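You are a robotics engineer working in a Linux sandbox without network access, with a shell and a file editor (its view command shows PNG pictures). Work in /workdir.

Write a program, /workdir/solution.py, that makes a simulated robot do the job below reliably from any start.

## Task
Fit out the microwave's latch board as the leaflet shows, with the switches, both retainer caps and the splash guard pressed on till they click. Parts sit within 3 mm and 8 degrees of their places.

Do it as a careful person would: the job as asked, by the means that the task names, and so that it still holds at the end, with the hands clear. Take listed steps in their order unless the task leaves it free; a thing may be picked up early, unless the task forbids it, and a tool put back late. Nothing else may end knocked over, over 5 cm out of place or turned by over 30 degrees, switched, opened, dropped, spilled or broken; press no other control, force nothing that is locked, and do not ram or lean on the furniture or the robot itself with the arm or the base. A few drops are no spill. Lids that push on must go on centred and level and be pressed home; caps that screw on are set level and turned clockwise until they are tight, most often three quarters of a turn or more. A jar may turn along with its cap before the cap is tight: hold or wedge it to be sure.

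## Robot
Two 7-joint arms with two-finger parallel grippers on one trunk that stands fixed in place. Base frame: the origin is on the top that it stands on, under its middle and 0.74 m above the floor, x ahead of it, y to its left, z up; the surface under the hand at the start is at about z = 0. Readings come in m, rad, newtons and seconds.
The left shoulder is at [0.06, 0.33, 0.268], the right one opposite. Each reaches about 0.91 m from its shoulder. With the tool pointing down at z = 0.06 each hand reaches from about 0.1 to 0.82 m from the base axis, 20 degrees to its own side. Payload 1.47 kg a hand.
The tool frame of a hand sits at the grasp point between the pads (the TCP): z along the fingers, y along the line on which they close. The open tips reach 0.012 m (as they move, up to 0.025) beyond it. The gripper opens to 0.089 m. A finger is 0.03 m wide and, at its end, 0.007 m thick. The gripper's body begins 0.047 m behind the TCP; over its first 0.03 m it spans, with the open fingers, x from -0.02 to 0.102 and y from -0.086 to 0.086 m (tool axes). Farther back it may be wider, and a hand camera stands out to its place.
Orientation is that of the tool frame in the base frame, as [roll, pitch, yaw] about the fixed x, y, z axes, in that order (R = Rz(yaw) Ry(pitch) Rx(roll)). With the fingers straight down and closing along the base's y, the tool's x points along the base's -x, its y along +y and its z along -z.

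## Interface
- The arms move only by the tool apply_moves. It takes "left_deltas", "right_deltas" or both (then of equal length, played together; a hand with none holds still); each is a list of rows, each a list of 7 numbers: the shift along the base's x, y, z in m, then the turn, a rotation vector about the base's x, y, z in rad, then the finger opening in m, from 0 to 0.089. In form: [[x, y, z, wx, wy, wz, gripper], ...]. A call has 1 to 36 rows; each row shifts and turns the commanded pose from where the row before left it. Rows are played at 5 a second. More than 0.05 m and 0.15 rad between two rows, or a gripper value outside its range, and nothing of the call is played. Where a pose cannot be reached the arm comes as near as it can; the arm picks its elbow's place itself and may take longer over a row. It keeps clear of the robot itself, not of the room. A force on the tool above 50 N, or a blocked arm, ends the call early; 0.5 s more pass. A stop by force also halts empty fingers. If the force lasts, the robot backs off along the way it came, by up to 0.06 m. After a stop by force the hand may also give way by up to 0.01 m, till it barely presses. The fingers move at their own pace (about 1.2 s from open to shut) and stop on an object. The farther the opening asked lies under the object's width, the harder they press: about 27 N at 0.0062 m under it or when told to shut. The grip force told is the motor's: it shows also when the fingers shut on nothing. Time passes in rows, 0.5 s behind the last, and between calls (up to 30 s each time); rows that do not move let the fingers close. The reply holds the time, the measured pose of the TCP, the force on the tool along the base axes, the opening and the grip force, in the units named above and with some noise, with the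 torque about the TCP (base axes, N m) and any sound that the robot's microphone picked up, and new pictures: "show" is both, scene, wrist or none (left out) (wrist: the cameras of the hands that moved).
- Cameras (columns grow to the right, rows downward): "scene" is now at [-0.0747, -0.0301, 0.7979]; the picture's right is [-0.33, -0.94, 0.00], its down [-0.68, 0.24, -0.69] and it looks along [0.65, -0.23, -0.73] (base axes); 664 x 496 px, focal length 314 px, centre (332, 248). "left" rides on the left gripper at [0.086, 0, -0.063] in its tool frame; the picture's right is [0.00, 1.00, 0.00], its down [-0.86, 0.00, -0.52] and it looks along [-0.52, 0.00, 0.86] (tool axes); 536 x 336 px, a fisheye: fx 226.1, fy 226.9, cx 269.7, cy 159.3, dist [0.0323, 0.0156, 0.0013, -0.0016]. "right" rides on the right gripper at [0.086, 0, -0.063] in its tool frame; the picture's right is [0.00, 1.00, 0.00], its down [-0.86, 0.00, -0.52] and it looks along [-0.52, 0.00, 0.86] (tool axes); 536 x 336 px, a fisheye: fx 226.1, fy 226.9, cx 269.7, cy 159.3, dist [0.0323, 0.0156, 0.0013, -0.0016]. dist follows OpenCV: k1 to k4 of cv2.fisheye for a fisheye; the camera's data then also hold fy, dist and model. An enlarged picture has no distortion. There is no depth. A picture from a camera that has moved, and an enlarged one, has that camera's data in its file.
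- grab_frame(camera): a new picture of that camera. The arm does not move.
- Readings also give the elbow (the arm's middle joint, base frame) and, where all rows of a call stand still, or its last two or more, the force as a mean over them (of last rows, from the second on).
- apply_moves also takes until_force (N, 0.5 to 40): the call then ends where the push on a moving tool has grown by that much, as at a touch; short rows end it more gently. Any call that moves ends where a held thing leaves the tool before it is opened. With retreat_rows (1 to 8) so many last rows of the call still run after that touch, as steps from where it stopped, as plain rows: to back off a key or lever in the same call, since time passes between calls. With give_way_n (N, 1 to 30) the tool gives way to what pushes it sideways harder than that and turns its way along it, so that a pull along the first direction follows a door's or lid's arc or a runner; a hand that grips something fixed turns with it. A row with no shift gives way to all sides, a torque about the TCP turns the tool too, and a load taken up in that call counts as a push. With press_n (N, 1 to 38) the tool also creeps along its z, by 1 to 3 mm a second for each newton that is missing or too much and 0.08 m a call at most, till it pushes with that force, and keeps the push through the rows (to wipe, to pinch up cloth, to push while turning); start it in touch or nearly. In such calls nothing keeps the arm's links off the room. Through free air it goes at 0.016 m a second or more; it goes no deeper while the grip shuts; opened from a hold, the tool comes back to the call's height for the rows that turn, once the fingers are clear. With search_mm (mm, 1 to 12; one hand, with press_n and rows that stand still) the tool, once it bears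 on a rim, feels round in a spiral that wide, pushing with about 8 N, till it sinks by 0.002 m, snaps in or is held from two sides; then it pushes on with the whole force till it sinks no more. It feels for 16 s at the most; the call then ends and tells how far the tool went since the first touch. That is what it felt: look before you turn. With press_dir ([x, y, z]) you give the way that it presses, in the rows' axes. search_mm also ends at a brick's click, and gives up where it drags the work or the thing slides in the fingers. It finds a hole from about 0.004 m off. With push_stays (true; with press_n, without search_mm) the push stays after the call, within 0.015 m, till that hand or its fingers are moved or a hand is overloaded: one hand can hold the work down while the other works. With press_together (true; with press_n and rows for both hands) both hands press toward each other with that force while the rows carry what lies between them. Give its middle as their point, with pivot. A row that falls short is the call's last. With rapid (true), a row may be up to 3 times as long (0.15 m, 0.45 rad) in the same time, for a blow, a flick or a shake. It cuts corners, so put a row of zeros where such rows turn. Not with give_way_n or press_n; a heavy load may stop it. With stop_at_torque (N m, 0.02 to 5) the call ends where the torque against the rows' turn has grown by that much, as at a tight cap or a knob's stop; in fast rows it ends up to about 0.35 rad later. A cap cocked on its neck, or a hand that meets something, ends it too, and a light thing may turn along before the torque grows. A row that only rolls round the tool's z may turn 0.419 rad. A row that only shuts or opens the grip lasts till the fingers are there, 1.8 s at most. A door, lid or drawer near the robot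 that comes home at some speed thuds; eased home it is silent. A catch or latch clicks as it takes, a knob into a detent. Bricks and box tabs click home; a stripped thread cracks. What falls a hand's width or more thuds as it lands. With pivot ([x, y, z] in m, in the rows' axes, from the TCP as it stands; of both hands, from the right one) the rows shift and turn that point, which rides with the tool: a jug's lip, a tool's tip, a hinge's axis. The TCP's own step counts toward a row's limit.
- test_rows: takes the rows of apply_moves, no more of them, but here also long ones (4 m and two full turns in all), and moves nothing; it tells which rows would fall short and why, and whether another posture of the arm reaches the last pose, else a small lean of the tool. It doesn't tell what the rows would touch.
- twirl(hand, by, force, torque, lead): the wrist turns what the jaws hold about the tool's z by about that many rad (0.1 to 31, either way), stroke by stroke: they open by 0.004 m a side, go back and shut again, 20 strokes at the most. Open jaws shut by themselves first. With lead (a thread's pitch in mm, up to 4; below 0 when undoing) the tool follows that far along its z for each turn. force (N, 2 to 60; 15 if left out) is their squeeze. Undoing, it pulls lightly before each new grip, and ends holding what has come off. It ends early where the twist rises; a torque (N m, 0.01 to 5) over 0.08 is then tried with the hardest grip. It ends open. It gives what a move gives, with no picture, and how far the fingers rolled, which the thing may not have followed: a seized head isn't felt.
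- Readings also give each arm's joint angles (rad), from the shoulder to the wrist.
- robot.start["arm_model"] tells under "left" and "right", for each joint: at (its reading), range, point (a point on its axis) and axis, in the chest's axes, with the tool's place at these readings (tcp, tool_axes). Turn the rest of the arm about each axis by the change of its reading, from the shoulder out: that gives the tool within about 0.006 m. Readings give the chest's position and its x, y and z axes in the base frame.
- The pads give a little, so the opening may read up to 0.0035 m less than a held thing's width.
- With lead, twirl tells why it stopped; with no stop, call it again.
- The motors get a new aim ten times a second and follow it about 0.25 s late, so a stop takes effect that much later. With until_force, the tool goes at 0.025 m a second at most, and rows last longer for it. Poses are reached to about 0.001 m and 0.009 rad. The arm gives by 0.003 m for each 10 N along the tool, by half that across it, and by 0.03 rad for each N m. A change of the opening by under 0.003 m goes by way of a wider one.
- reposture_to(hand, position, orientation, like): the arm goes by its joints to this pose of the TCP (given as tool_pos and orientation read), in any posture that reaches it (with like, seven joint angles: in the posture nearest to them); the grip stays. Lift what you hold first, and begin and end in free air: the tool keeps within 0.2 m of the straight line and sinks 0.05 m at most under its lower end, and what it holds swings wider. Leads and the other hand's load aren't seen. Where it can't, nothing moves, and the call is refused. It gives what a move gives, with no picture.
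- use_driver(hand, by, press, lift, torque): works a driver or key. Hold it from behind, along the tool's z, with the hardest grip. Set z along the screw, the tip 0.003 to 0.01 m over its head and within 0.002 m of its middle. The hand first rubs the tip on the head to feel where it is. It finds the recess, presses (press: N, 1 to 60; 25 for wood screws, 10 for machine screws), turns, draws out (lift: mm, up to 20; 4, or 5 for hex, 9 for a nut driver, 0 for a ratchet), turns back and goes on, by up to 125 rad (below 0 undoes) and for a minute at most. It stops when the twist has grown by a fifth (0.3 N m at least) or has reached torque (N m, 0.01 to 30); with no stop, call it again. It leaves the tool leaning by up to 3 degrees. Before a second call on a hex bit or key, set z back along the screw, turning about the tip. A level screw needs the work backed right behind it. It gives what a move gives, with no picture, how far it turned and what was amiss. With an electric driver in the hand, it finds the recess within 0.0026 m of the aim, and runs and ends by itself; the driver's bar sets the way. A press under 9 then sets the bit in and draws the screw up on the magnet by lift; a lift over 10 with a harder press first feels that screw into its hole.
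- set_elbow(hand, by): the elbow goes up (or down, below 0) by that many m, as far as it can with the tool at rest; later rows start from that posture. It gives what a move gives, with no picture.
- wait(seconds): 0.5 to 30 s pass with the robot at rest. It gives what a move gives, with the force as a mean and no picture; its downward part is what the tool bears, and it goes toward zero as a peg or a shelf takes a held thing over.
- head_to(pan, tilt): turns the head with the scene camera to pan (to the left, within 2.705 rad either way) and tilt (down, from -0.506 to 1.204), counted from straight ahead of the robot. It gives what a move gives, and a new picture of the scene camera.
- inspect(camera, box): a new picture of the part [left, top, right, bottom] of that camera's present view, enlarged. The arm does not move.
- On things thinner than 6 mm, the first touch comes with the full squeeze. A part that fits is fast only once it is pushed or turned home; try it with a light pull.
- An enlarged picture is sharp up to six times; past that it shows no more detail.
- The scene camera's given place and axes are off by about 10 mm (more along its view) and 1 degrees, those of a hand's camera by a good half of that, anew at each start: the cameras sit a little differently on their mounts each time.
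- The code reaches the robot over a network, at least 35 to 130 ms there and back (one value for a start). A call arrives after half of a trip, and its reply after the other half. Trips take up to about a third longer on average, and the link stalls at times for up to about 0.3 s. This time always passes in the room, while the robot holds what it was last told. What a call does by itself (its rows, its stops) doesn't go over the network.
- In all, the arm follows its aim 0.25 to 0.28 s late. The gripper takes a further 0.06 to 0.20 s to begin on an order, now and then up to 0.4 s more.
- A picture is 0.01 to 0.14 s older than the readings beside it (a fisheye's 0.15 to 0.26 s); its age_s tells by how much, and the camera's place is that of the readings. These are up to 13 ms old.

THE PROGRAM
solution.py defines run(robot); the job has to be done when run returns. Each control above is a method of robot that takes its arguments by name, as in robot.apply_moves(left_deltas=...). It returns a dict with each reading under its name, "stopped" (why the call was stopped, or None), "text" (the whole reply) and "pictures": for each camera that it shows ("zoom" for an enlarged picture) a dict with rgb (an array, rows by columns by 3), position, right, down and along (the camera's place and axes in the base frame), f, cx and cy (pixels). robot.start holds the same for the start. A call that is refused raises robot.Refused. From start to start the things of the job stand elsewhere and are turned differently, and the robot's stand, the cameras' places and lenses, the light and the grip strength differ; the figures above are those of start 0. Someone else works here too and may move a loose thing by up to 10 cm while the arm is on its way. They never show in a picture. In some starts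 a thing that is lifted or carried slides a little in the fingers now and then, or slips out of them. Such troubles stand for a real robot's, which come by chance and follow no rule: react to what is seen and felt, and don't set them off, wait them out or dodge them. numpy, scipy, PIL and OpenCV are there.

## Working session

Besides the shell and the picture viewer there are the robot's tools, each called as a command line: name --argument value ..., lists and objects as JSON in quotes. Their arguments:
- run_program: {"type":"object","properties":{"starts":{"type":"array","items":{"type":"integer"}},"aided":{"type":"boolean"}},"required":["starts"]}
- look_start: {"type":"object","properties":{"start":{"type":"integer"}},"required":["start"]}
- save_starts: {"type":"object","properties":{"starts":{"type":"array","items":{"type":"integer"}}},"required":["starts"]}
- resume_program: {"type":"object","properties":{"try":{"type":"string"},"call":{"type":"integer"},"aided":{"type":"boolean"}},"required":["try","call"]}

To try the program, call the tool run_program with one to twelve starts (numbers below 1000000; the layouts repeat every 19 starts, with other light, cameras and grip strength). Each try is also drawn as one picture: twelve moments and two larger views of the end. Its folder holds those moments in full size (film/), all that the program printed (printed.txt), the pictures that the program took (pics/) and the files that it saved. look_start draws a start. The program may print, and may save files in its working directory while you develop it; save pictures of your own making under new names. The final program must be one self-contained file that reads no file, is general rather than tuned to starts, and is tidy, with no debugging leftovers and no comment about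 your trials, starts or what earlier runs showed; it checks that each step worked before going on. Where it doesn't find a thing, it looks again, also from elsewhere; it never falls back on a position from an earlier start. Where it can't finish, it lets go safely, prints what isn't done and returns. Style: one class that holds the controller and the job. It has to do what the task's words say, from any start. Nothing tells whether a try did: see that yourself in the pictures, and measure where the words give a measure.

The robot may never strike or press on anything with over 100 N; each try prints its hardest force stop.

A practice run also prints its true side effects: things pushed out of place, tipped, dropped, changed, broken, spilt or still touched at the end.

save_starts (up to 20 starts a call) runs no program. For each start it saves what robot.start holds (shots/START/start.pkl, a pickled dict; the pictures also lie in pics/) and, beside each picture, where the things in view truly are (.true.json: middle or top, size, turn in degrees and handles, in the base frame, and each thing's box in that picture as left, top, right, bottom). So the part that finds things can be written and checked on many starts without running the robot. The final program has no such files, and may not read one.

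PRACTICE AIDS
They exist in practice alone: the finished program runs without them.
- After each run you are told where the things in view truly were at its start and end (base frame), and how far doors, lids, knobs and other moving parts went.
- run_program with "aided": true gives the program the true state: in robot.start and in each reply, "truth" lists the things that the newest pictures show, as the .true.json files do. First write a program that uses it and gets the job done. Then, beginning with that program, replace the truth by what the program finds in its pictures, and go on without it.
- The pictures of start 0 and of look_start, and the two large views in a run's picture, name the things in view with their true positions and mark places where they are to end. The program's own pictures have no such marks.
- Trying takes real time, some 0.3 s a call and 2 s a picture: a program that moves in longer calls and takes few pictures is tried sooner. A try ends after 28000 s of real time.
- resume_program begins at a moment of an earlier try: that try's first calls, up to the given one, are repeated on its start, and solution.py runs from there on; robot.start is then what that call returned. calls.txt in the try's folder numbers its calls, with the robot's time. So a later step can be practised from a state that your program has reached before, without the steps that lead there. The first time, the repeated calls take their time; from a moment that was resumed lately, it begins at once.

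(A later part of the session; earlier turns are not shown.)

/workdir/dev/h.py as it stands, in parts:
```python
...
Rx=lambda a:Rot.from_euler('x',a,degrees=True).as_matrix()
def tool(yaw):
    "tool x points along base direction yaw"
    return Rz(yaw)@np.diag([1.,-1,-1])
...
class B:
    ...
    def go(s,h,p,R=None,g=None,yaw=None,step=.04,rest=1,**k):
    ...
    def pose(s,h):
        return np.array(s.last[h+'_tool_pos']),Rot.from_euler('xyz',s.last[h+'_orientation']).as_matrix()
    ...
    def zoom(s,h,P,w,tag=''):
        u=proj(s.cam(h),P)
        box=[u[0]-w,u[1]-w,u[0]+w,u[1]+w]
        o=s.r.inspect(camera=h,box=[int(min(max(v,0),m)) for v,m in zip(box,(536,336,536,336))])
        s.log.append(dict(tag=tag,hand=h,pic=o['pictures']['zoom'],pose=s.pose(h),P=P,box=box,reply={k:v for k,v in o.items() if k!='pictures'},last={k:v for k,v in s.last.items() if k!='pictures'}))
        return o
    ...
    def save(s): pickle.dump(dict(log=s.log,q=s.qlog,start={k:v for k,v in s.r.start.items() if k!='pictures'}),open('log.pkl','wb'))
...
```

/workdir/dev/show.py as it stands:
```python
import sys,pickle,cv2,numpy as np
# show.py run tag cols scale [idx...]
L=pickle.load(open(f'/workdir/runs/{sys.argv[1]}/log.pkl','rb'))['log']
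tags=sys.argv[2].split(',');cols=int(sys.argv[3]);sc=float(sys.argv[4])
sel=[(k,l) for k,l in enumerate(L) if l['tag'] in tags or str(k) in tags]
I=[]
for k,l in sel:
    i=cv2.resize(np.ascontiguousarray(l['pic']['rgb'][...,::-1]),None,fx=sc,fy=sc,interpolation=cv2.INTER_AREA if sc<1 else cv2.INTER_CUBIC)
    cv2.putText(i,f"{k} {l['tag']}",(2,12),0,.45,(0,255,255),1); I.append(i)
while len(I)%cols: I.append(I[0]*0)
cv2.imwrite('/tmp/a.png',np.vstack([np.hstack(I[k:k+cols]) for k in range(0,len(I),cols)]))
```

```bash
cd /workdir; grep -v "joints allow" runs/010_start9/printed.txt | sed "s/right_//g; s/; the commanded pose.*//; s/'wrist_torque[^']*', //; s/'ft_force[^']*', 'mean/'mean/; s/'t: [0-9.]*', //" | cut -c1-210; python3 dev/show.py 010_start9 red_held,red_in,yellow_held,yellow_in,cap_held,cap_in,guard_held,guard_in,red_done,cap_done,guard_done 5 .65
```

```text
calib [ 3.63 -3.92  8.17 -1.79 10.28  0.86  0.01 -0.29 -0.35 -0.   -0.2   7.1  -1.03] 0.2665128666128407
==== red
found [ 532.63 -388.87    0.43    0.5     0.86  -18.66]
    ['tool_pos: [0.5331, -0.3896, 0.0278]', 'mean force: [0.26, 0.01, 0.37]', 'gripper_width: 0.0179', 'gripper_force: 27.8']
nominal in hand [   0.54   -0.63   27.37 -179.5    -0.76   89.88]
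seen in hand [  0.01  -0.53  27.96 179.72  -0.45  89.4 ]
err [ -0.04  -0.07 -10.39]
err [ -0.47  -0.17 -11.49]
rel [ 0.47  0.07 11.39 -0.16  0.37 -0.02]
    ['tool_pos: [0.3877, -0.1147, 0.0581]', 'ft_force: [5.2, 1.5, -4.5]', 'gripper_width: 0.0179', 'gripper_force: 27.5', 'heard: snap', "stopped in row 13 (right hand): the force on the tool changed by as much
rel [ 0.33 -0.    0.49 -0.11  0.26 -0.02]
    ['tool_pos: [0.3877, -0.1148, 0.0581]', 'mean force: [-0.1, -0.94, 8.46]', 'gripper_width: 0.0179', 'gripper_force: 27.6']
rel 8 [ 0.38 -0.05  0.49  0.01  0.14 -0.02]
    ['tool_pos: [0.3877, -0.1148, 0.058]', 'mean force: [-3.07, -3.64, 15.56]', 'gripper_width: 0.0179', 'gripper_force: 27.9']
rel 16 [ 0.33  0.01  0.39  0.12  0.25 -0.02]
    ['tool_pos: [0.3879, -0.1141, 0.0552]', 'mean force: [-6.04, -4.71, 22.86]', 'gripper_width: 0.0179', 'gripper_force: 28.3']
rel 25 [ 0.41  0.65 -2.41  0.01  0.49  0.09]
    ['tool_pos: [0.388, -0.1139, 0.0551]', 'mean force: [-10.35, -7.92, 34.41]', 'gripper_width: 0.0179', 'gripper_force: 28.1']
rel 35 [ 0.51  0.8  -2.51 -0.11  0.5  -0.02]
    ['tool_pos: [0.3877, -0.1139, 0.0551]', 'mean force: [-0.28, 0.03, 0.53]', 'gripper_width: 0.0224', 'gripper_force: 0.1', 'heard: pop']
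seated [-15.46  -4.09   1.02   0.28   1.7   -0.37]
==== yellow
found [ 534.59 -318.14   12.87   -0.2    -0.35  173.92]
    ['tool_pos: [0.5351, -0.3214, 0.0371]', 'mean force: [-8.74, -1.41, 26.23]', 'gripper_width: 0.0139', 'gripper_force: 27.7']
nominal in hand [ -3.19   0.96  24.23 179.79   0.55  89.7 ]
seen in hand [  -4.03    0.44   24.86 -178.93   -0.57   90.91]
err [  1.07   3.37 -12.7 ]
err [ 0.09 -0.94 -8.58]
rel [-0.08  0.99  8.27  1.36  0.21 -1.3 ]
    ['tool_pos: [0.4155, -0.1453, 0.063]', 'ft_force: [1.8, 1.8, 0.4]', 'gripper_width: 0.0134', 'gripper_force: 28.0', "stopped in row 3 (right hand): the force on the tool changed by as much as was asked
rel [-0.18  0.99  8.47  1.36  0.21 -1.3 ]
    ['tool_pos: [0.4158, -0.145, 0.0626]', 'mean force: [0.55, 1.82, 7.18]', 'gripper_width: 0.0134', 'gripper_force: 28.1']
rel 8 [ 0.08  1.16  8.09  1.07  0.26 -1.59]
    ['tool_pos: [0.4157, -0.145, 0.0624]', 'mean force: [0.19, 0.36, 0.55]', 'gripper_width: 0.0203', 'gripper_force: 0.1']
seated [ 13.82 -39.45  -0.11   1.69   2.85  -0.65]
==== cap
found [448.69  98.74  12.17  -1.42  -0.42  -2.82]
    ['tool_pos: [0.4455, 0.0973, 0.0373]', 'mean force: [-1.39, -0.84, 4.14]', 'gripper_width: 0.0147', 'gripper_force: 27.6']
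nominal in hand [  1.62   3.09  25.13 178.58   0.39  89.62]
seen in hand [  1.62   2.9   25.05 178.11   0.09  89.63]
err [ 0.04  2.2  -7.5 ]
err [ 0.19  0.96 -7.5 ]
rel [-0.04 -0.26  7.3  -2.   -0.17 -0.54]
    ['tool_pos: [0.4135, -0.1515, 0.0711]', 'ft_force: [2.3, -0.5, 1.9]', 'gripper_width: 0.0147', 'gripper_force: 28.0', "stopped in row 4 (right hand): the force on the tool changed by as much as was asked
rel [ 0.34  0.24  6.92 -2.   -0.58 -0.54]
    ['tool_pos: [0.4149, -0.1515, 0.0673]', 'mean force: [4.21, -0.91, 4.0]', 'gripper_width: 0.0147', 'gripper_force: 27.6']
rel 8 [ 1.74  0.33  3.13 -1.78 -0.58 -0.43]
    ['tool_pos: [0.4155, -0.1516, 0.065]', 'mean force: [2.03, -3.81, 13.64]', 'gripper_width: 0.0147', 'gripper_force: 27.9', 'heard: snap']
rel 16 [ 2.34  0.27  0.83 -1.66 -0.58 -0.54]
    ['tool_pos: [0.4157, -0.1503, 0.0554]', 'mean force: [0.33, -2.41, 18.15]', 'gripper_width: 0.0143', 'gripper_force: 28.1']
rel 25 [ 2.55  1.6  -8.77 -1.6  -0.58 -0.54]
    ['tool_pos: [0.4158, -0.1502, 0.0553]', 'mean force: [-6.24, -4.33, 33.9]', 'gripper_width: 0.0143', 'gripper_force: 27.8']
rel 35 [ 2.57  1.63 -8.88 -1.77 -0.4  -0.43]
    ['tool_pos: [0.4152, -0.1501, 0.056]', 'mean force: [0.45, 0.06, 0.69]', 'gripper_width: 0.0204', 'gripper_force: 0.1']
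seated [ 13.21 -40.81  10.5   -3.59   4.52  -0.17]
==== guard
found [ 515.82 -110.51   12.1     0.05   -0.6     0.42]
    ['tool_pos: [0.5159, -0.1131, 0.05]', 'mean force: [0.54, -3.54, 16.03]', 'gripper_width: 0.0208', 'gripper_force: 23.1']
nominal in hand [  2.51  -0.56  37.9  179.94  -0.12  89.47]
seen in hand [  2.49  -1.21  37.58 179.53  -1.78  89.4 ]
err [ 4.57  0.61 -2.17]
err [ 4.53  0.58 -2.19]
rel [-4.39 -0.65  2.21 -0.46  2.97  0.1 ]
    ['tool_pos: [0.3814, -0.1135, 0.0701]', 'ft_force: [-2.4, -0.1, 4.6]', 'gripper_width: 0.017', 'gripper_force: 25.4', "stopped in row 3 (right hand): the force on the tool changed by as much as was asked
rel [-4.97 -0.55  2.91 -0.46  3.08  0.1 ]
    ['tool_pos: [0.3815, -0.1134, 0.0699]', 'mean force: [-5.43, -0.91, 7.72]', 'gripper_width: 0.0168', 'gripper_force: 25.1']
rel 8 [-4.87 -0.45  2.71 -0.46  3.08  0.1 ]
    ['tool_pos: [0.3814, -0.1133, 0.0698]', 'mean force: [-6.9, -3.13, 14.73]', 'gripper_width: 0.0168', 'gripper_force: 25.2']
rel 16 [-4.89 -0.35  2.61 -0.46  2.97  0.1 ]
    ['tool_pos: [0.3815, -0.1131, 0.0696]', 'mean force: [-10.76, -5.87, 24.45]', 'gripper_width: 0.0168', 'gripper_force: 25.0']
rel 25 [-4.75 -0.15  2.41 -0.46  2.91  0.1 ]
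    ['tool_pos: [0.3816, -0.1129, 0.0696]', 'mean force: [-14.51, -8.37, 34.44]', 'gripper_width: 0.0168', 'gripper_force: 24.7']
rel 35 [-4.65  0.05  2.41 -0.46  2.91  0.1 ]
    ['tool_pos: [0.3819, -0.1134, 0.0707]', 'mean force: [-0.42, 0.44, 1.34]', 'gripper_width: 0.0118', 'gripper_force: 0.1', 'heard: snap', 'stopped in row 1 (right hand): the held thing left the tool
seated [-16.57   0.5    1.45   0.25  -0.58  -0.3 ]
329.48423624038696
```

View /tmp/a.png

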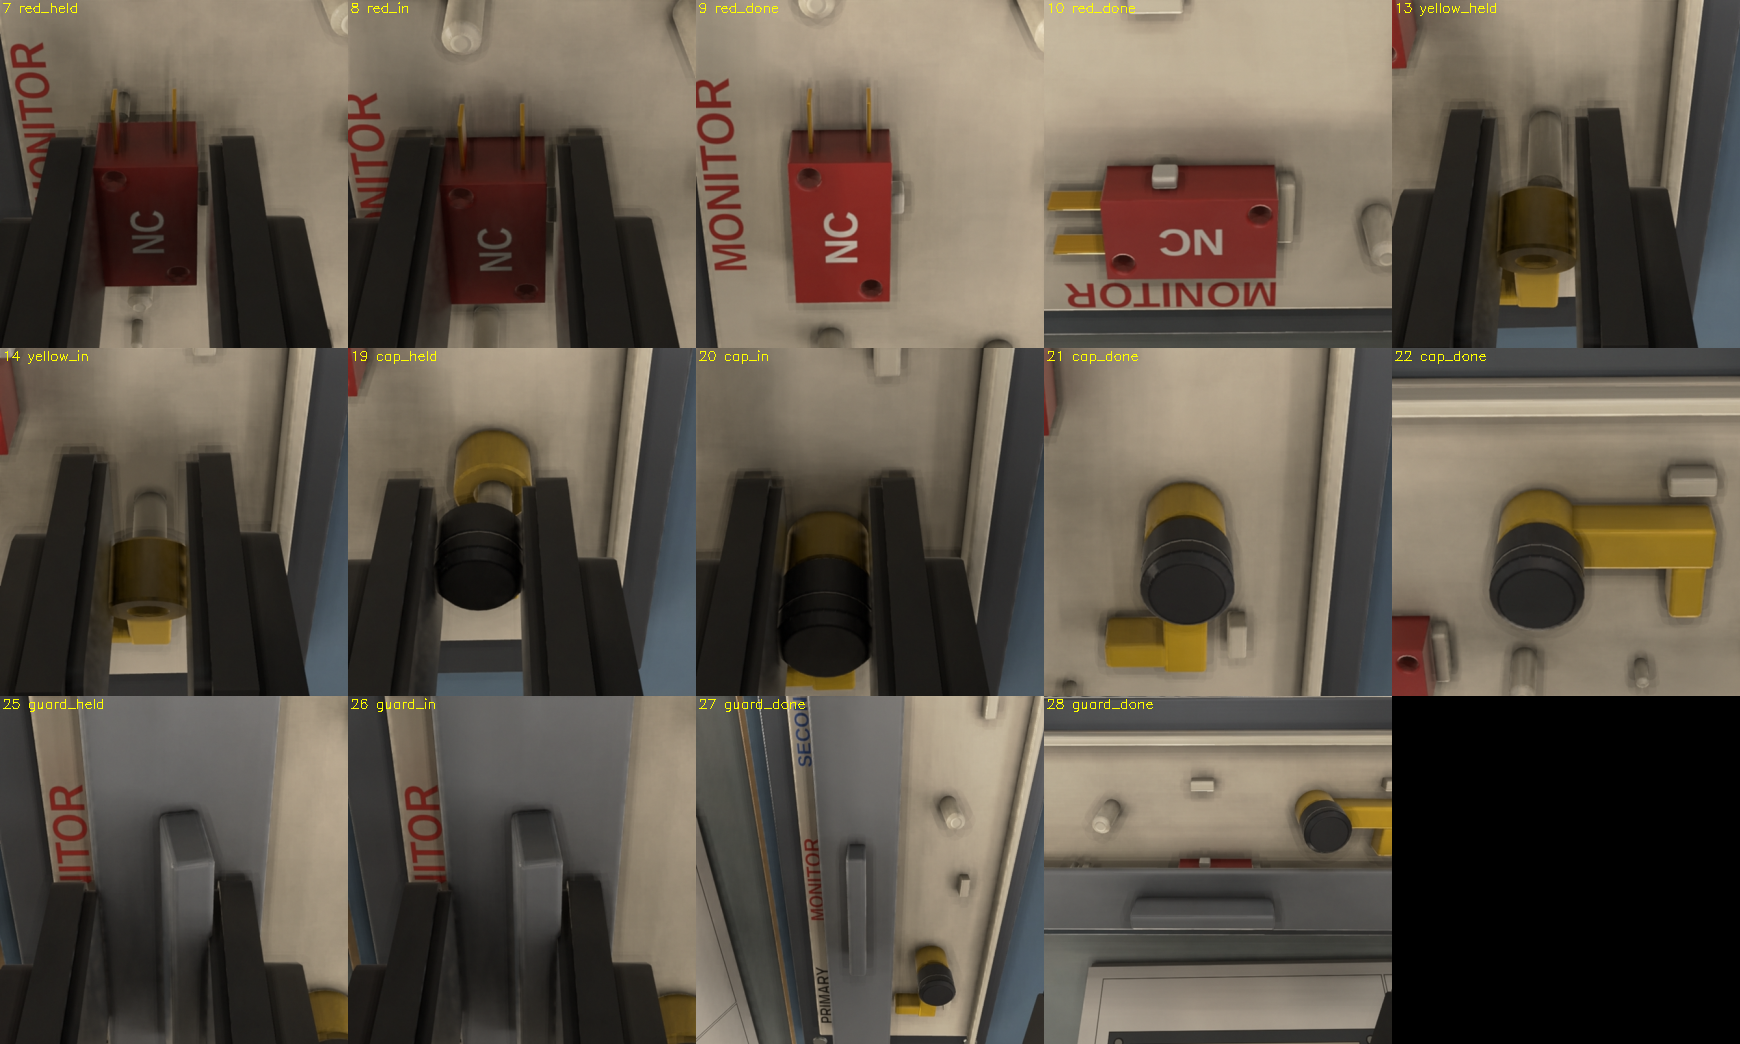

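```bash
cd /workdir; cat > solution.py <<'E'
import sys; sys.path.insert(0,'/workdir/dev')
from h import *
def run(robot):
    b=B(robot)
    b.go('left',[.47,.14,.17],yaw=0)
    b.go('right',[.47,-.2,.25],yaw=-90)
    b.go('right',[.47,-.1,.15],Rx(55)@tool(-90),rest=3)
    for yaw,g in((0,.02),(90,.02),(90,.05),(90,.089),(90,0)):
        b.go('left',[.47,.14,.17],yaw=yaw,g=g,rest=8)
        b.zoom('right',[.47,.14,.23],85,'hand'); b.log[-1]['other']=b.pose('left')
    b.zoom('right',[.47,.14,.3],150,'hand'); b.log[-1]['other']=b.pose('left')
    b.save()
E
```

```text
(no output)
```

run_program --starts '[0]'

```text
start 0: the program ran to its end; ended at 33 s after 14 calls; force stops 0; side effects: none; picture: runs/011_start0/film.png
truly, at the start (base frame, m): yellow switch lever middle [0.513, -0.346, 0.013], turned 127.0 degrees; green switch lever middle [0.533, 0.094, 0.017], turned -178.0 degrees; black door switch middle [0.604, -0.098, 0.005], turned 47.0 degrees; red door switch middle [0.458, -0.271, 0.017], turned -44.0 degrees; blue door switch middle [0.417, 0.18, 0.005], turned -8.0 degrees; black retainer cap middle [0.605, 0.034, 0.006], turned 104.0 degrees; black retainer cap middle [0.455, 0.048, 0.018], turned 106.0 degrees; splash guard middle [0.496, -0.09, 0.026], turned -84.0 degrees; latch leaflet middle [0.224, -0.234, 0.133], turned 89.0 degrees; latch board middle [0.402, -0.11, 0.03], turned 90.0 degrees; latch job board middle [0.45, -0.11, 0.006], turned 90.0 degrees
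truly, at the end (base frame, m): yellow switch lever middle [0.513, -0.346, 0.013], turned 127.0 degrees; green switch lever middle [0.533, 0.094, 0.017], turned -178.0 degrees; black door switch middle [0.604, -0.098, 0.005], turned 47.0 degrees; red door switch middle [0.458, -0.271, 0.017], turned -44.0 degrees; blue door switch middle [0.417, 0.18, 0.005], turned -8.0 degrees; black retainer cap middle [0.605, 0.034, 0.006], turned 104.0 degrees; black retainer cap middle [0.455, 0.048, 0.018], turned 106.0 degrees; splash guard middle [0.496, -0.09, 0.026], turned -84.0 degrees; latch board middle [0.402, -0.11, 0.03], turned 90.0 degrees; latch job board middle [0.45, -0.11, 0.006], turned 90.0 degrees; latch leaflet middle [0.224, -0.234, 0.133], turned 89.0 degrees
```

```bash
cd /workdir; ls; ls dev runs; cat dev/h.py; cat dev/vis.py; cat dev/geo.py; cat dev/show.py
```

```text
dev
devlib.py
mont.py
pics
runs
shots
solution.py
start0
tab.py
dev:
__pycache__
fit_board.py
fit_board2.py
fit_guard.py
fit_parts.py
fit_pins.py
geo.py
h.py
show.py
sift_ba.py
t_scale.py
t_still.py
vis.py

runs:
002_start1
003_start0
004_start0
005_start0
006_start0
007_start0
008_start1
008_start9
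009_start0
010_start9
011_start0
import numpy as np, pickle, time
from scipy.spatial.transform import Rotation as Rot
DOWN=np.diag([-1.,1,-1])
Rz=lambda a:Rot.from_euler('z',a,degrees=True).as_matrix()
Ry=lambda a:Rot.from_euler('y',a,degrees=True).as_matrix()
Rx=lambda a:Rot.from_euler('x',a,degrees=True).as_matrix()
def tool(yaw):
    "tool x points along base direction yaw"
    return Rz(yaw)@np.diag([1.,-1,-1])
def proj(c,P):
    d=np.array(P,float)-c['position']; x,y,z=d@c['right'],d@c['down'],d@c['along']
    if 'dist' not in c: return np.stack([c['cx']+c['f']*x/z,c['cy']+c['f']*y/z],-1)
    r=np.hypot(x,y)+1e-12; t=np.arctan2(r,z); k=c['dist']
    td=t*(1+k[0]*t**2+k[1]*t**4+k[2]*t**6+k[3]*t**8)
    return np.stack([c['cx']+c['f']*td*x/r,c['cy']+c['fy']*td*y/r],-1)
class B:
    def __init__(s,r):
        s.r=r; s.last=r.start; s.log=[]; s.qlog=[]
        s.p={h:np.array(r.start[h+'_tool_pos']) for h in('left','right')}
        s.R={h:Rot.from_euler('xyz',r.start[h+'_orientation']).as_matrix() for h in('left','right')}
        s.g={'left':.089,'right':.089}; s.yaw={'left':-180.,'right':180.}
        s.lens={h:r.start['pictures'][h] for h in('left','right') if h in r.start['pictures']}
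    def rows(s,h,rows,**k):
        for i in range(0,len(rows),36):
            o=s.r.apply_moves(**{h+'_deltas':[[float(x) for x in r] for r in rows[i:i+36]]},**k)
            s.last=o
            if o['stopped'] or 'reach' in o['text'] or 'leant' in o['text']: print([x for x in o['text'].split('\n') if not x.startswith(('left_','right_','chest','head'))])
        s.qlog.append((h,rows,{k:v for k,v in o.items() if k!='pictures'}))
        return o
    def go(s,h,p,R=None,g=None,yaw=None,step=.04,rest=1,**k):
        p=np.array(p,float)
        if g is not None: s.g[h]=g
        d=p-s.p[h]
        if yaw is not None:
            w=np.radians([0,0,yaw-s.yaw[h]]); s.yaw[h]=yaw; R=Rot.from_rotvec(w).as_matrix()@s.R[h]
        else:
            if R is None: R=s.R[h]
            w=Rot.from_matrix(R@s.R[h].T).as_rotvec()
        n=int(max(1,np.ceil(np.linalg.norm(d)/step),np.ceil(np.linalg.norm(w)/.14)))
        o=s.rows(h,[[*(d/n),*(w/n),s.g[h]]]*n+[[0]*6+[s.g[h]]]*rest,**k)
        s.p[h]=p;s.R[h]=R
        if o['stopped']: s.p[h],s.R[h]=s.pose(h)
        return o
    def pose(s,h):
        return np.array(s.last[h+'_tool_pos']),Rot.from_euler('xyz',s.last[h+'_orientation']).as_matrix()
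    def cam(s,h):
        p,R=s.pose(h); c=dict(s.lens[h])
        c.update(position=p+R@[.086,0,-.063],right=R@[0,1,0],down=R@[-.8557,0,-.5175],along=R@[-.5175,0,.8557]); return c
    def zoom(s,h,P,w,tag=''):
        u=proj(s.cam(h),P)
        box=[u[0]-w,u[1]-w,u[0]+w,u[1]+w]
        o=s.r.inspect(camera=h,box=[int(min(max(v,0),m)) for v,m in zip(box,(536,336,536,336))])
        s.log.append(dict(tag=tag,hand=h,pic=o['pictures']['zoom'],pose=s.pose(h),P=P,box=box,reply={k:v for k,v in o.items() if k!='pictures'},last={k:v for k,v in s.last.items() if k!='pictures'}))
        return o
    def view(s,h,P,yaw,hh=.07,off=.02):
        P=np.array(P,float)
        return s.go(h,P+[0,0,hh]-off*np.array([np.cos(np.radians(yaw)),np.sin(np.radians(yaw)),0]),yaw=yaw,rest=3)
    def save(s): pickle.dump(dict(log=s.log,q=s.qlog,start={k:v for k,v in s.r.start.items() if k!='pictures'}),open('log.pkl','wb'))
def calviews(b,h,C):
    s=1 if h=='left' else -1
    for yaw,d,rx,ry in((0,(0,0,.15),0,0),(-70*s,(0,0,.12),0,0),(40*s,(0,0,.12),0,0),(0,(0,0.03*s,.1),-20*s,0),(0,(-0.02,-.03*s,.09),10*s,10)):
        b.go(h,C+d,Rx(rx)@Ry(ry)@tool(yaw),rest=4)
        b.zoom(h,C,140,'cal')
    b.go(h,C+[0.05,0,.15],tool(0)); b.yaw[h]=0
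import numpy as np, cv2
from scipy.spatial.transform import Rotation as Rot
from types import SimpleNamespace as NS
MM=1e-3
def box(x0,x1,y0,y1,z0,z1,paint='body',bevel=0.):
    return NS(kind='box',lo=np.array([x0,y0,z0])*MM,hi=np.array([x1,y1,z1])*MM,paint=paint,bevel=bevel*MM)
def cyl(x,y,r,z0,z1,paint='body',bevel=0.,kind='cyl'):
    return NS(kind=kind,lo=np.array([x-r,y-r,z0])*MM,hi=np.array([x+r,y+r,z1])*MM,paint=paint,bevel=bevel*MM)
def hole(x,y,r,z0,z1): return cyl(x,y,r,z0,z1,'hole',0,'hole')
def T(R=None,p=(0,0,0)):
    M=np.eye(4); M[:3,3]=p
    if R is not None: M[:3,:3]=R
    return M
def app(M,P): return P@M[:3,:3].T+M[:3,3]
def inv(M): return T(M[:3,:3].T,-M[:3,:3].T@M[:3,3])
def tw(v): return T(Rot.from_rotvec(v[3:6]).as_matrix(),v[:3])
def unit(v): return v/(np.linalg.norm(v,axis=-1,keepdims=True)+1e-12)
def inside(prims,P):
    m=np.zeros(len(P),bool)
    for s in prims:
        if s.kind=='hole': continue
        k=((P>s.lo)&(P<s.hi)).all(1)
        if s.kind=='cyl':
            c=(s.lo+s.hi)/2; k&=np.hypot(P[:,0]-c[0],P[:,1]-c[1])<s.hi[0]-c[0]
        m|=k
    return m
def hidden(prims,P,C):
    D=C-P; D=np.where(np.abs(D)<1e-9,1e-9,D); m=np.zeros(len(P),bool)
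    for s in prims:
        if s.kind=='hole': continue
        a=(s.lo-P)/D; b=(s.hi-P)/D
        t0=np.minimum(a,b).max(1); t1=np.maximum(a,b).min(1)
        if s.kind=='cyl':
            c=(s.lo+s.hi)/2; q=P[:,:2]-c[:2]; A=(D[:,:2]**2).sum(1); B=(q*D[:,:2]).sum(1)
            disc=B*B-A*((q*q).sum(1)-(s.hi[0]-c[0])**2); r=np.sqrt(np.maximum(disc,0))
            t0=np.maximum(t0,(-B-r)/A); t1=np.minimum(t1,(-B+r)/A)
        m|=(t1>np.maximum(t0,0)+1e-9)&(t0<1)
    return m
def edges(prims,C,step,like=None):
    "rows: P,T,N1,N2,bevel,index"
    E=[]; I=np.eye(3)
    def add(P,Tn,N1,N2,s,i):
        o=np.ones((len(P),1)); E.append(np.hstack([P,Tn*o,N1*o,N2*o,s.bevel*o,i*o]))
    for i,s in enumerate(prims):
        size=(like or prims)[i].hi-(like or prims)[i].lo
        c=(s.lo+s.hi)/2; h=(s.hi-s.lo)/2
        if s.kind=='box':
            for a in range(3):
                n=int(size[a]/step)
                if size[a]<.0015: continue
                n=max(n,2); t=((np.arange(n)+1)/(n+1)*2-1)[:,None]
                b,d=(a+1)%3,(a+2)%3
                for u in(-1,1):
                    for v in(-1,1): add(c+t*h*I[a]+u*h*I[b]+v*h*I[d],I[a],u*I[b],v*I[d],s,i)
        else:
            n=max(12,int(np.pi*size[0]/step)); a=np.arange(n)*2*np.pi/n
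            rad=np.stack([np.cos(a),np.sin(a),0*a],1); tan=np.cross(I[2],rad)
            for u in(-1,1): add(c+rad*h[0]+u*h*I[2],tan,u*I[2],rad if s.kind=='cyl' else -rad,s,i)
            if s.kind=='cyl' and size[2]>.0015:
                n=max(2,int(size[2]/step)); t=((np.arange(n)+1)/(n+1)*2-1)[:,None]
                v=(C-c)*[1,1,0]; d=np.linalg.norm(v); v=v/d; w=np.cross(I[2],v); k=min(h[0]/d,1)
                for u in(-1,1):
                    m=v*k+u*w*np.sqrt(1-k*k)
                    add(c+m*h[0]+t*h*I[2],I[2],unit(m+.3*v),unit(m-.3*v),NS(bevel=0),i)
    E=np.vstack(E)
    P,Tn,N1,N2,bev=E[:,:3],E[:,3:6],E[:,6:9],E[:,9:12],E[:,12:13]
    V=C-P; f1=(N1*V).sum(1)>0; f2=(N2*V).sum(1)>0
    M=unit(np.cross(Tn,V)); M*=np.sign((M*(N1+N2)).sum(1,keepdims=True))
    sil=f1^f2
    Q=P-bev*(N1+N2)+bev*np.where(sil[:,None],M,(N1+N2)*.707)
    return NS(P=Q,P0=P,T=Tn,M=M,N1=N1,N2=N2,f1=f1,f2=f2,sil=sil,idx=E[:,13].astype(int))
def visible(prims,e,C):
    eps=1e-4
    k=np.flatnonzero(e.f1|e.f2)
    P,N1,N2=e.P0[k],e.N1[k],e.N2[k]
    isb=np.array([s.kind=='hole' for s in prims])[e.idx[k]]
    ok=~hidden(prims,P+eps*np.where(isb[:,None],N1,N1+N2),C)
    ok&=isb|~(inside(prims,P+eps*(N1-N2*.5))|inside(prims,P+eps*(N2-N1*.5)))|((N1*N2).sum(1)>.5)
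    ok&=~isb|~inside(prims,P-eps*N1)^True
    ok&=~isb|e.f1[k]
    return k[ok]
def project(v,P):
    q=(P-v.T[:3,3])@v.T[:3,:3]
    return q[...,:2]/q[...,2:]*v.f+v.c
def make_view(pic,fix=np.eye(4),fs=1.):
    Rm=np.array([pic['right'],pic['down'],pic['along']]).T
    Rm=Rot.from_matrix(Rm).as_matrix()
    raw=T(Rm,pic['position'])
    return NS(raw=raw,T=raw@fix,f=pic['f']*fs,c=np.array([pic['cx'],pic['cy']]),rgb=pic['rgb'],img=cv2.GaussianBlur(pic['rgb'].astype('f4'),(0,0),.8))
def search(v,uv,n,reach):
    s=np.arange(-reach-2,reach+2.01,.5)
    t=n[:,::-1]*[1,-1]
    prof=0
    for k in(-1.5,0,1.5):
        q=(uv[:,None]+s[None,:,None]*n[:,None]+k*t[:,None]).astype('f4')
        prof=prof+cv2.remap(v.img,q[...,0],q[...,1],cv2.INTER_LINEAR,borderMode=cv2.BORDER_REPLICATE)/3
    g=np.linalg.norm(prof[:,2:]-prof[:,:-2],axis=2); s=s[1:-1]
    peak=(g[:,1:-1]>=g[:,2:])&(g[:,1:-1]>g[:,:-2])
    sc=np.where(peak,g[:,1:-1],0)*np.exp(-.5*(s[1:-1]/reach)**2*2)
    j=sc.argmax(1)+1; r=np.arange(len(uv))
    a,b,c=g[r,j-1],g[r,j],g[r,j+1]
    d=s[j]+.25*(a-c)/np.minimum(a-2*b+c,-1e-6)*(sc.max(1)>0)
    return d,b*(sc.max(1)>0)
def match(prims,X,v,step,reach):
    C=app(inv(X),v.T[:3,3]); e=edges(prims,C,step); k=visible(prims,e,C)
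    W=app(X,e.P[k]); uv=project(v,W)
    ok=(uv>reach+3).all(1)&(uv<np.array(v.rgb.shape[1::-1])-reach-4).all(1)&(app(inv(v.T),W)[:,2]>.01)
    k,W,uv=k[ok],W[ok],uv[ok]
    if not len(k): return None
    t=unit(project(v,W+1e-4*e.T[k]@X[:3,:3].T)-uv); n=t[:,::-1]*[1,-1]
    d,g=search(v,uv,n,reach)
    return NS(k=k,P=e.P[k],uv=uv,n=n,d=d,g=g,hit=uv+d[:,None]*n,idx=e.idx[k],sil=e.sil[k])
def draw(v,m,sc=1):
    im=cv2.resize(np.ascontiguousarray(v.rgb[...,::-1]),None,fx=sc,fy=sc,interpolation=cv2.INTER_CUBIC)
    if m is not None:
        for a,b in zip(m.uv,m.hit):
            cv2.circle(im,tuple(np.round(((a+.5)*sc-.5)*16).astype(int)),8,(0,255,0),-1,cv2.LINE_AA,4)
    return im
def tile(I,cols,out='/tmp/a.png'):
    I=list(I)
    while len(I)%cols: I.append(I[0]*0)
    cv2.imwrite(out,np.vstack([np.hstack(I[k:k+cols]) for k in range(0,len(I),cols)]))
import sys; sys.path.insert(0,'/workdir/dev')
from vis import *
import pickle
np.set_printoptions(linewidth=200,suppress=True,precision=2)
Mn=T(Rot.from_matrix(np.array([[0,1,0],[-.8557,0,-.5175],[-.5175,0,.8557]]).T).as_matrix(),[.086,0,-.063])
PL=[box(-39.8,39.8,-95.4,95.4,-4.25,0),box(36.7,39.8,-95.4,95.4,0,6,bevel=.5)]
FX=[box(-49.35,49.35,-114.1,114.1,-18,-4.25)]+[cyl(a*40.8,b*105.45,3.45,-4.25,-2.45) for a in(-1,1) for b in(-1,1)]
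def load(run): return pickle.load(open(f'/workdir/runs/{run}/log.pkl','rb'))['log']
def calib(L,C,usetool=True):
    V=[make_view(l['pic']) for l in L]
    if usetool:
        for v,l in zip(V,L): v.raw=T(l['pose'][1],l['pose'][0])@Mn
    f0=[v.f for v in V]; x=np.zeros(13); X0=T(None,C)
    def upd(x):
        for v,f in zip(V,f0): v.T=v.raw@tw(x[:6]); v.f=f*(1+x[12])
        return X0@tw(x[6:12])
    for reach in(14,10,7,5,3,2,2):
        X=upd(x); M=[match(PL if reach>4 else PL+FX,X,v,.003,reach) for v in V]
        def res(x):
            X=upd(x); return np.concatenate([((project(v,app(X,k.P))-k.hit)*k.n).sum(1) for v,k in zip(V,M)])
        g=np.concatenate([np.minimum(k.g/20,1) for k in M])
        for it in range(3):
            r=res(x); J=np.stack([(res(x+1e-6*e)-r)/1e-6 for e in np.eye(13)],1); w=g**2/(1+(r/max(.4,reach/4))**2)
            Pi=np.diag(1/np.array([.005]*3+[.01]*3+[.02,.02,.001,.001,.001,.1,.003])**2)*10
            x-=np.linalg.solve(J.T@(J*w[:,None])+Pi,J.T@(w*r)+Pi@x)
    print('calib',x*1000,np.median(abs(r)))
    return x
def views(L,x):
    V=[make_view(l['pic'],fs=1+x[12]) for l in L]
    for v,l in zip(V,L): v.T=T(l['pose'][1],l['pose'][0])@Mn@tw(x[:6])
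    return V
def fitgeo(mk,G,free,sets,step,reaches=(12,8,5,3,2,2),pose_only=2):
    "sets: list of [X,views]"
    for n,reach in enumerate(reaches):
        fr=free if n>=pose_only else []
        m0=mk(NS(**G)); Ms=[[match(m0,X,v,step,reach*v.f/1000+1) for v in V] for X,V in sets]
        def res(y):
            g=dict(G); g.update({k:G[k]+d*1000 for k,d in zip(fr,y)}); m=mk(NS(**g)); r=[]
            for i,((X,V),M) in enumerate(zip(sets,Ms)):
                X2=X@tw(y[len(fr)+6*i:][:6])
                for v,k in zip(V,M):
                    P=edges(m,app(inv(X),v.T[:3,3]),step,m0).P[k.k] if fr else k.P
                    r.append(((project(v,app(X2,P))-k.hit)*k.n).sum(1))
            return np.concatenate(r)
        N=len(fr)+6*len(sets); y=np.zeros(N); r=res(y); J=np.stack([(res(y+1e-6*e)-r)/1e-6 for e in np.eye(N)],1)
        g=np.concatenate([np.minimum(k.g/10,1) for M in Ms for k in M])
        for it in range(5):
            w=g**2/(1+((r+J@y)/max(.5,reach/4))**2); y=-np.linalg.solve(J.T@(J*w[:,None])+np.diag([1e6]*len(fr)+[1e5,1e5,1e5,1e2,1e2,1e2]*len(sets)),J.T@(w*r))
        for k,d in zip(fr,y): G[k]+=d*1000
        for i,s in enumerate(sets): s[0]=s[0]@tw(y[len(fr)+6*i:][:6])
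    print({k:round(float(v),2) for k,v in G.items()},np.median(abs(r)))
    for X,V in sets: print(X[:3,3]*1000,Rot.from_matrix(X[:3,:3]).as_euler('xyz',degrees=True))
    return [draw(v,match(mk(NS(**G)),X,v,step,2)) for X,V in sets for v in V]
def P(p,yaw=0,rx=0,ry=0): return T(Rot.from_euler('xyz',[rx,ry,yaw],degrees=True).as_matrix(),p)
PL=[box(-40,40,-95.9,95.9,-4.25,0),box(36.9,40,-95.9,95.9,0,6,bevel=.5)]
FX=[box(-49.6,49.6,-114.7,114.7,-18,-4.25)]+[cyl(a*41,b*106,3.45,-4.25,-2.45) for a in(-1,1) for b in(-1,1)]
SW=[box(-7.95,7.95,-13.95,13.95,0,10.1),box(7.95,10,1.8,5.8,2.7,7.4,'white',.4)]+[box(s*4.5-.3,s*4.5+.3,13.95,22.8,2.7,7.4,'brass') for s in(-1,1)]+[hole(s*4.8,-s*11.1,1.86,0,10.1) for s in(-1,1)]
YE=[cyl(0,0,7.05,0,9.5,bevel=.5),box(-4,4,-30.3,0,0,8.5,bevel=.4),box(-14.9,-4,-29.2,-23,0.1,8.4,bevel=.6),hole(0,0,3.4,0,9.5)]
GR=[cyl(0,0,7.05,0,9.5,bevel=.5),box(-4,4,-37,37,0,8.5,bevel=.4),box(-14.8,-4,-36,-30,0.1,8.4,bevel=.6),box(-14.8,-4,30,36,0.1,8.4,bevel=.6),hole(0,0,3.4,0,9.5)]
CAP=[cyl(0,0,7.5,0,10.5,bevel=1.)]
GD=[box(-13.6,13.6,-87.8,87.8,12.3,15,bevel=.3),box(-13.6,-12,-87.8,87.8,0.3,12.3,bevel=.3),box(-3.7,2.9,-25,25,15,26.8,bevel=.6)]+[cyl(-.55,y,5.55,0.2,12.3,bevel=.3) for y in(-36,36)]+[hole(-.55,y,4.1,0.2,11) for y in(-36,36)]
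def fit(m,X,V,step=.001,reaches=(14,10,7,5,3,2,2),sig=(.003,.003,.003,.1,.1,.1)):
    X0=X; y=np.zeros(6); Pi=np.diag(1/np.array(sig)**2)*3
    for reach in reaches:
        M=[(v,match(m,X0@tw(y),v,step,reach*v.f/1000+1)) for v in V]; M=[(v,k) for v,k in M if k is not None]
        res=lambda y:np.concatenate([((project(v,app(X0@tw(y),k.P))-k.hit)*k.n).sum(1) for v,k in M])
        g=np.concatenate([np.minimum(k.g/10,1) for v,k in M])
        for it in range(3):
            r=res(y); J=np.stack([(res(y+1e-6*e)-r)/1e-6 for e in np.eye(6)],1); w=g**2/(1+(r/max(.5,reach/4))**2)
            y-=np.linalg.solve(J.T@(J*w[:,None])+Pi,J.T@(w*r)+Pi@y)
    return X0@tw(y)
def show(X): return np.r_[X[:3,3]*1000,Rot.from_matrix(X[:3,:3]).as_euler('xyz',degrees=True)]
import sys,pickle,cv2,numpy as np
# show.py run tag cols scale [idx...]
L=pickle.load(open(f'/workdir/runs/{sys.argv[1]}/log.pkl','rb'))['log']
tags=sys.argv[2].split(',');cols=int(sys.argv[3]);sc=float(sys.argv[4])
sel=[(k,l) for k,l in enumerate(L) if l['tag'] in tags or str(k) in tags]
I=[]
for k,l in sel:
    i=cv2.resize(np.ascontiguousarray(l['pic']['rgb'][...,::-1]),None,fx=sc,fy=sc,interpolation=cv2.INTER_AREA if sc<1 else cv2.INTER_CUBIC)
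    cv2.putText(i,f"{k} {l['tag']}",(2,12),0,.45,(0,255,255),1); I.append(i)
while len(I)%cols: I.append(I[0]*0)
cv2.imwrite('/tmp/a.png',np.vstack([np.hstack(I[k:k+cols]) for k in range(0,len(I),cols)]))
```

```bash
cd /workdir; python3 dev/show.py 011_start0 hand 3 1; cat solution.py
```

```text
import sys; sys.path.insert(0,'/workdir/dev')
from h import *
def run(robot):
    b=B(robot)
    b.go('left',[.47,.14,.17],yaw=0)
    b.go('right',[.47,-.2,.25],yaw=-90)
    b.go('right',[.47,-.1,.15],Rx(55)@tool(-90),rest=3)
    for yaw,g in((0,.02),(90,.02),(90,.05),(90,.089),(90,0)):
        b.go('left',[.47,.14,.17],yaw=yaw,g=g,rest=8)
        b.zoom('right',[.47,.14,.23],85,'hand'); b.log[-1]['other']=b.pose('left')
    b.zoom('right',[.47,.14,.3],150,'hand'); b.log[-1]['other']=b.pose('left')
    b.save()
```

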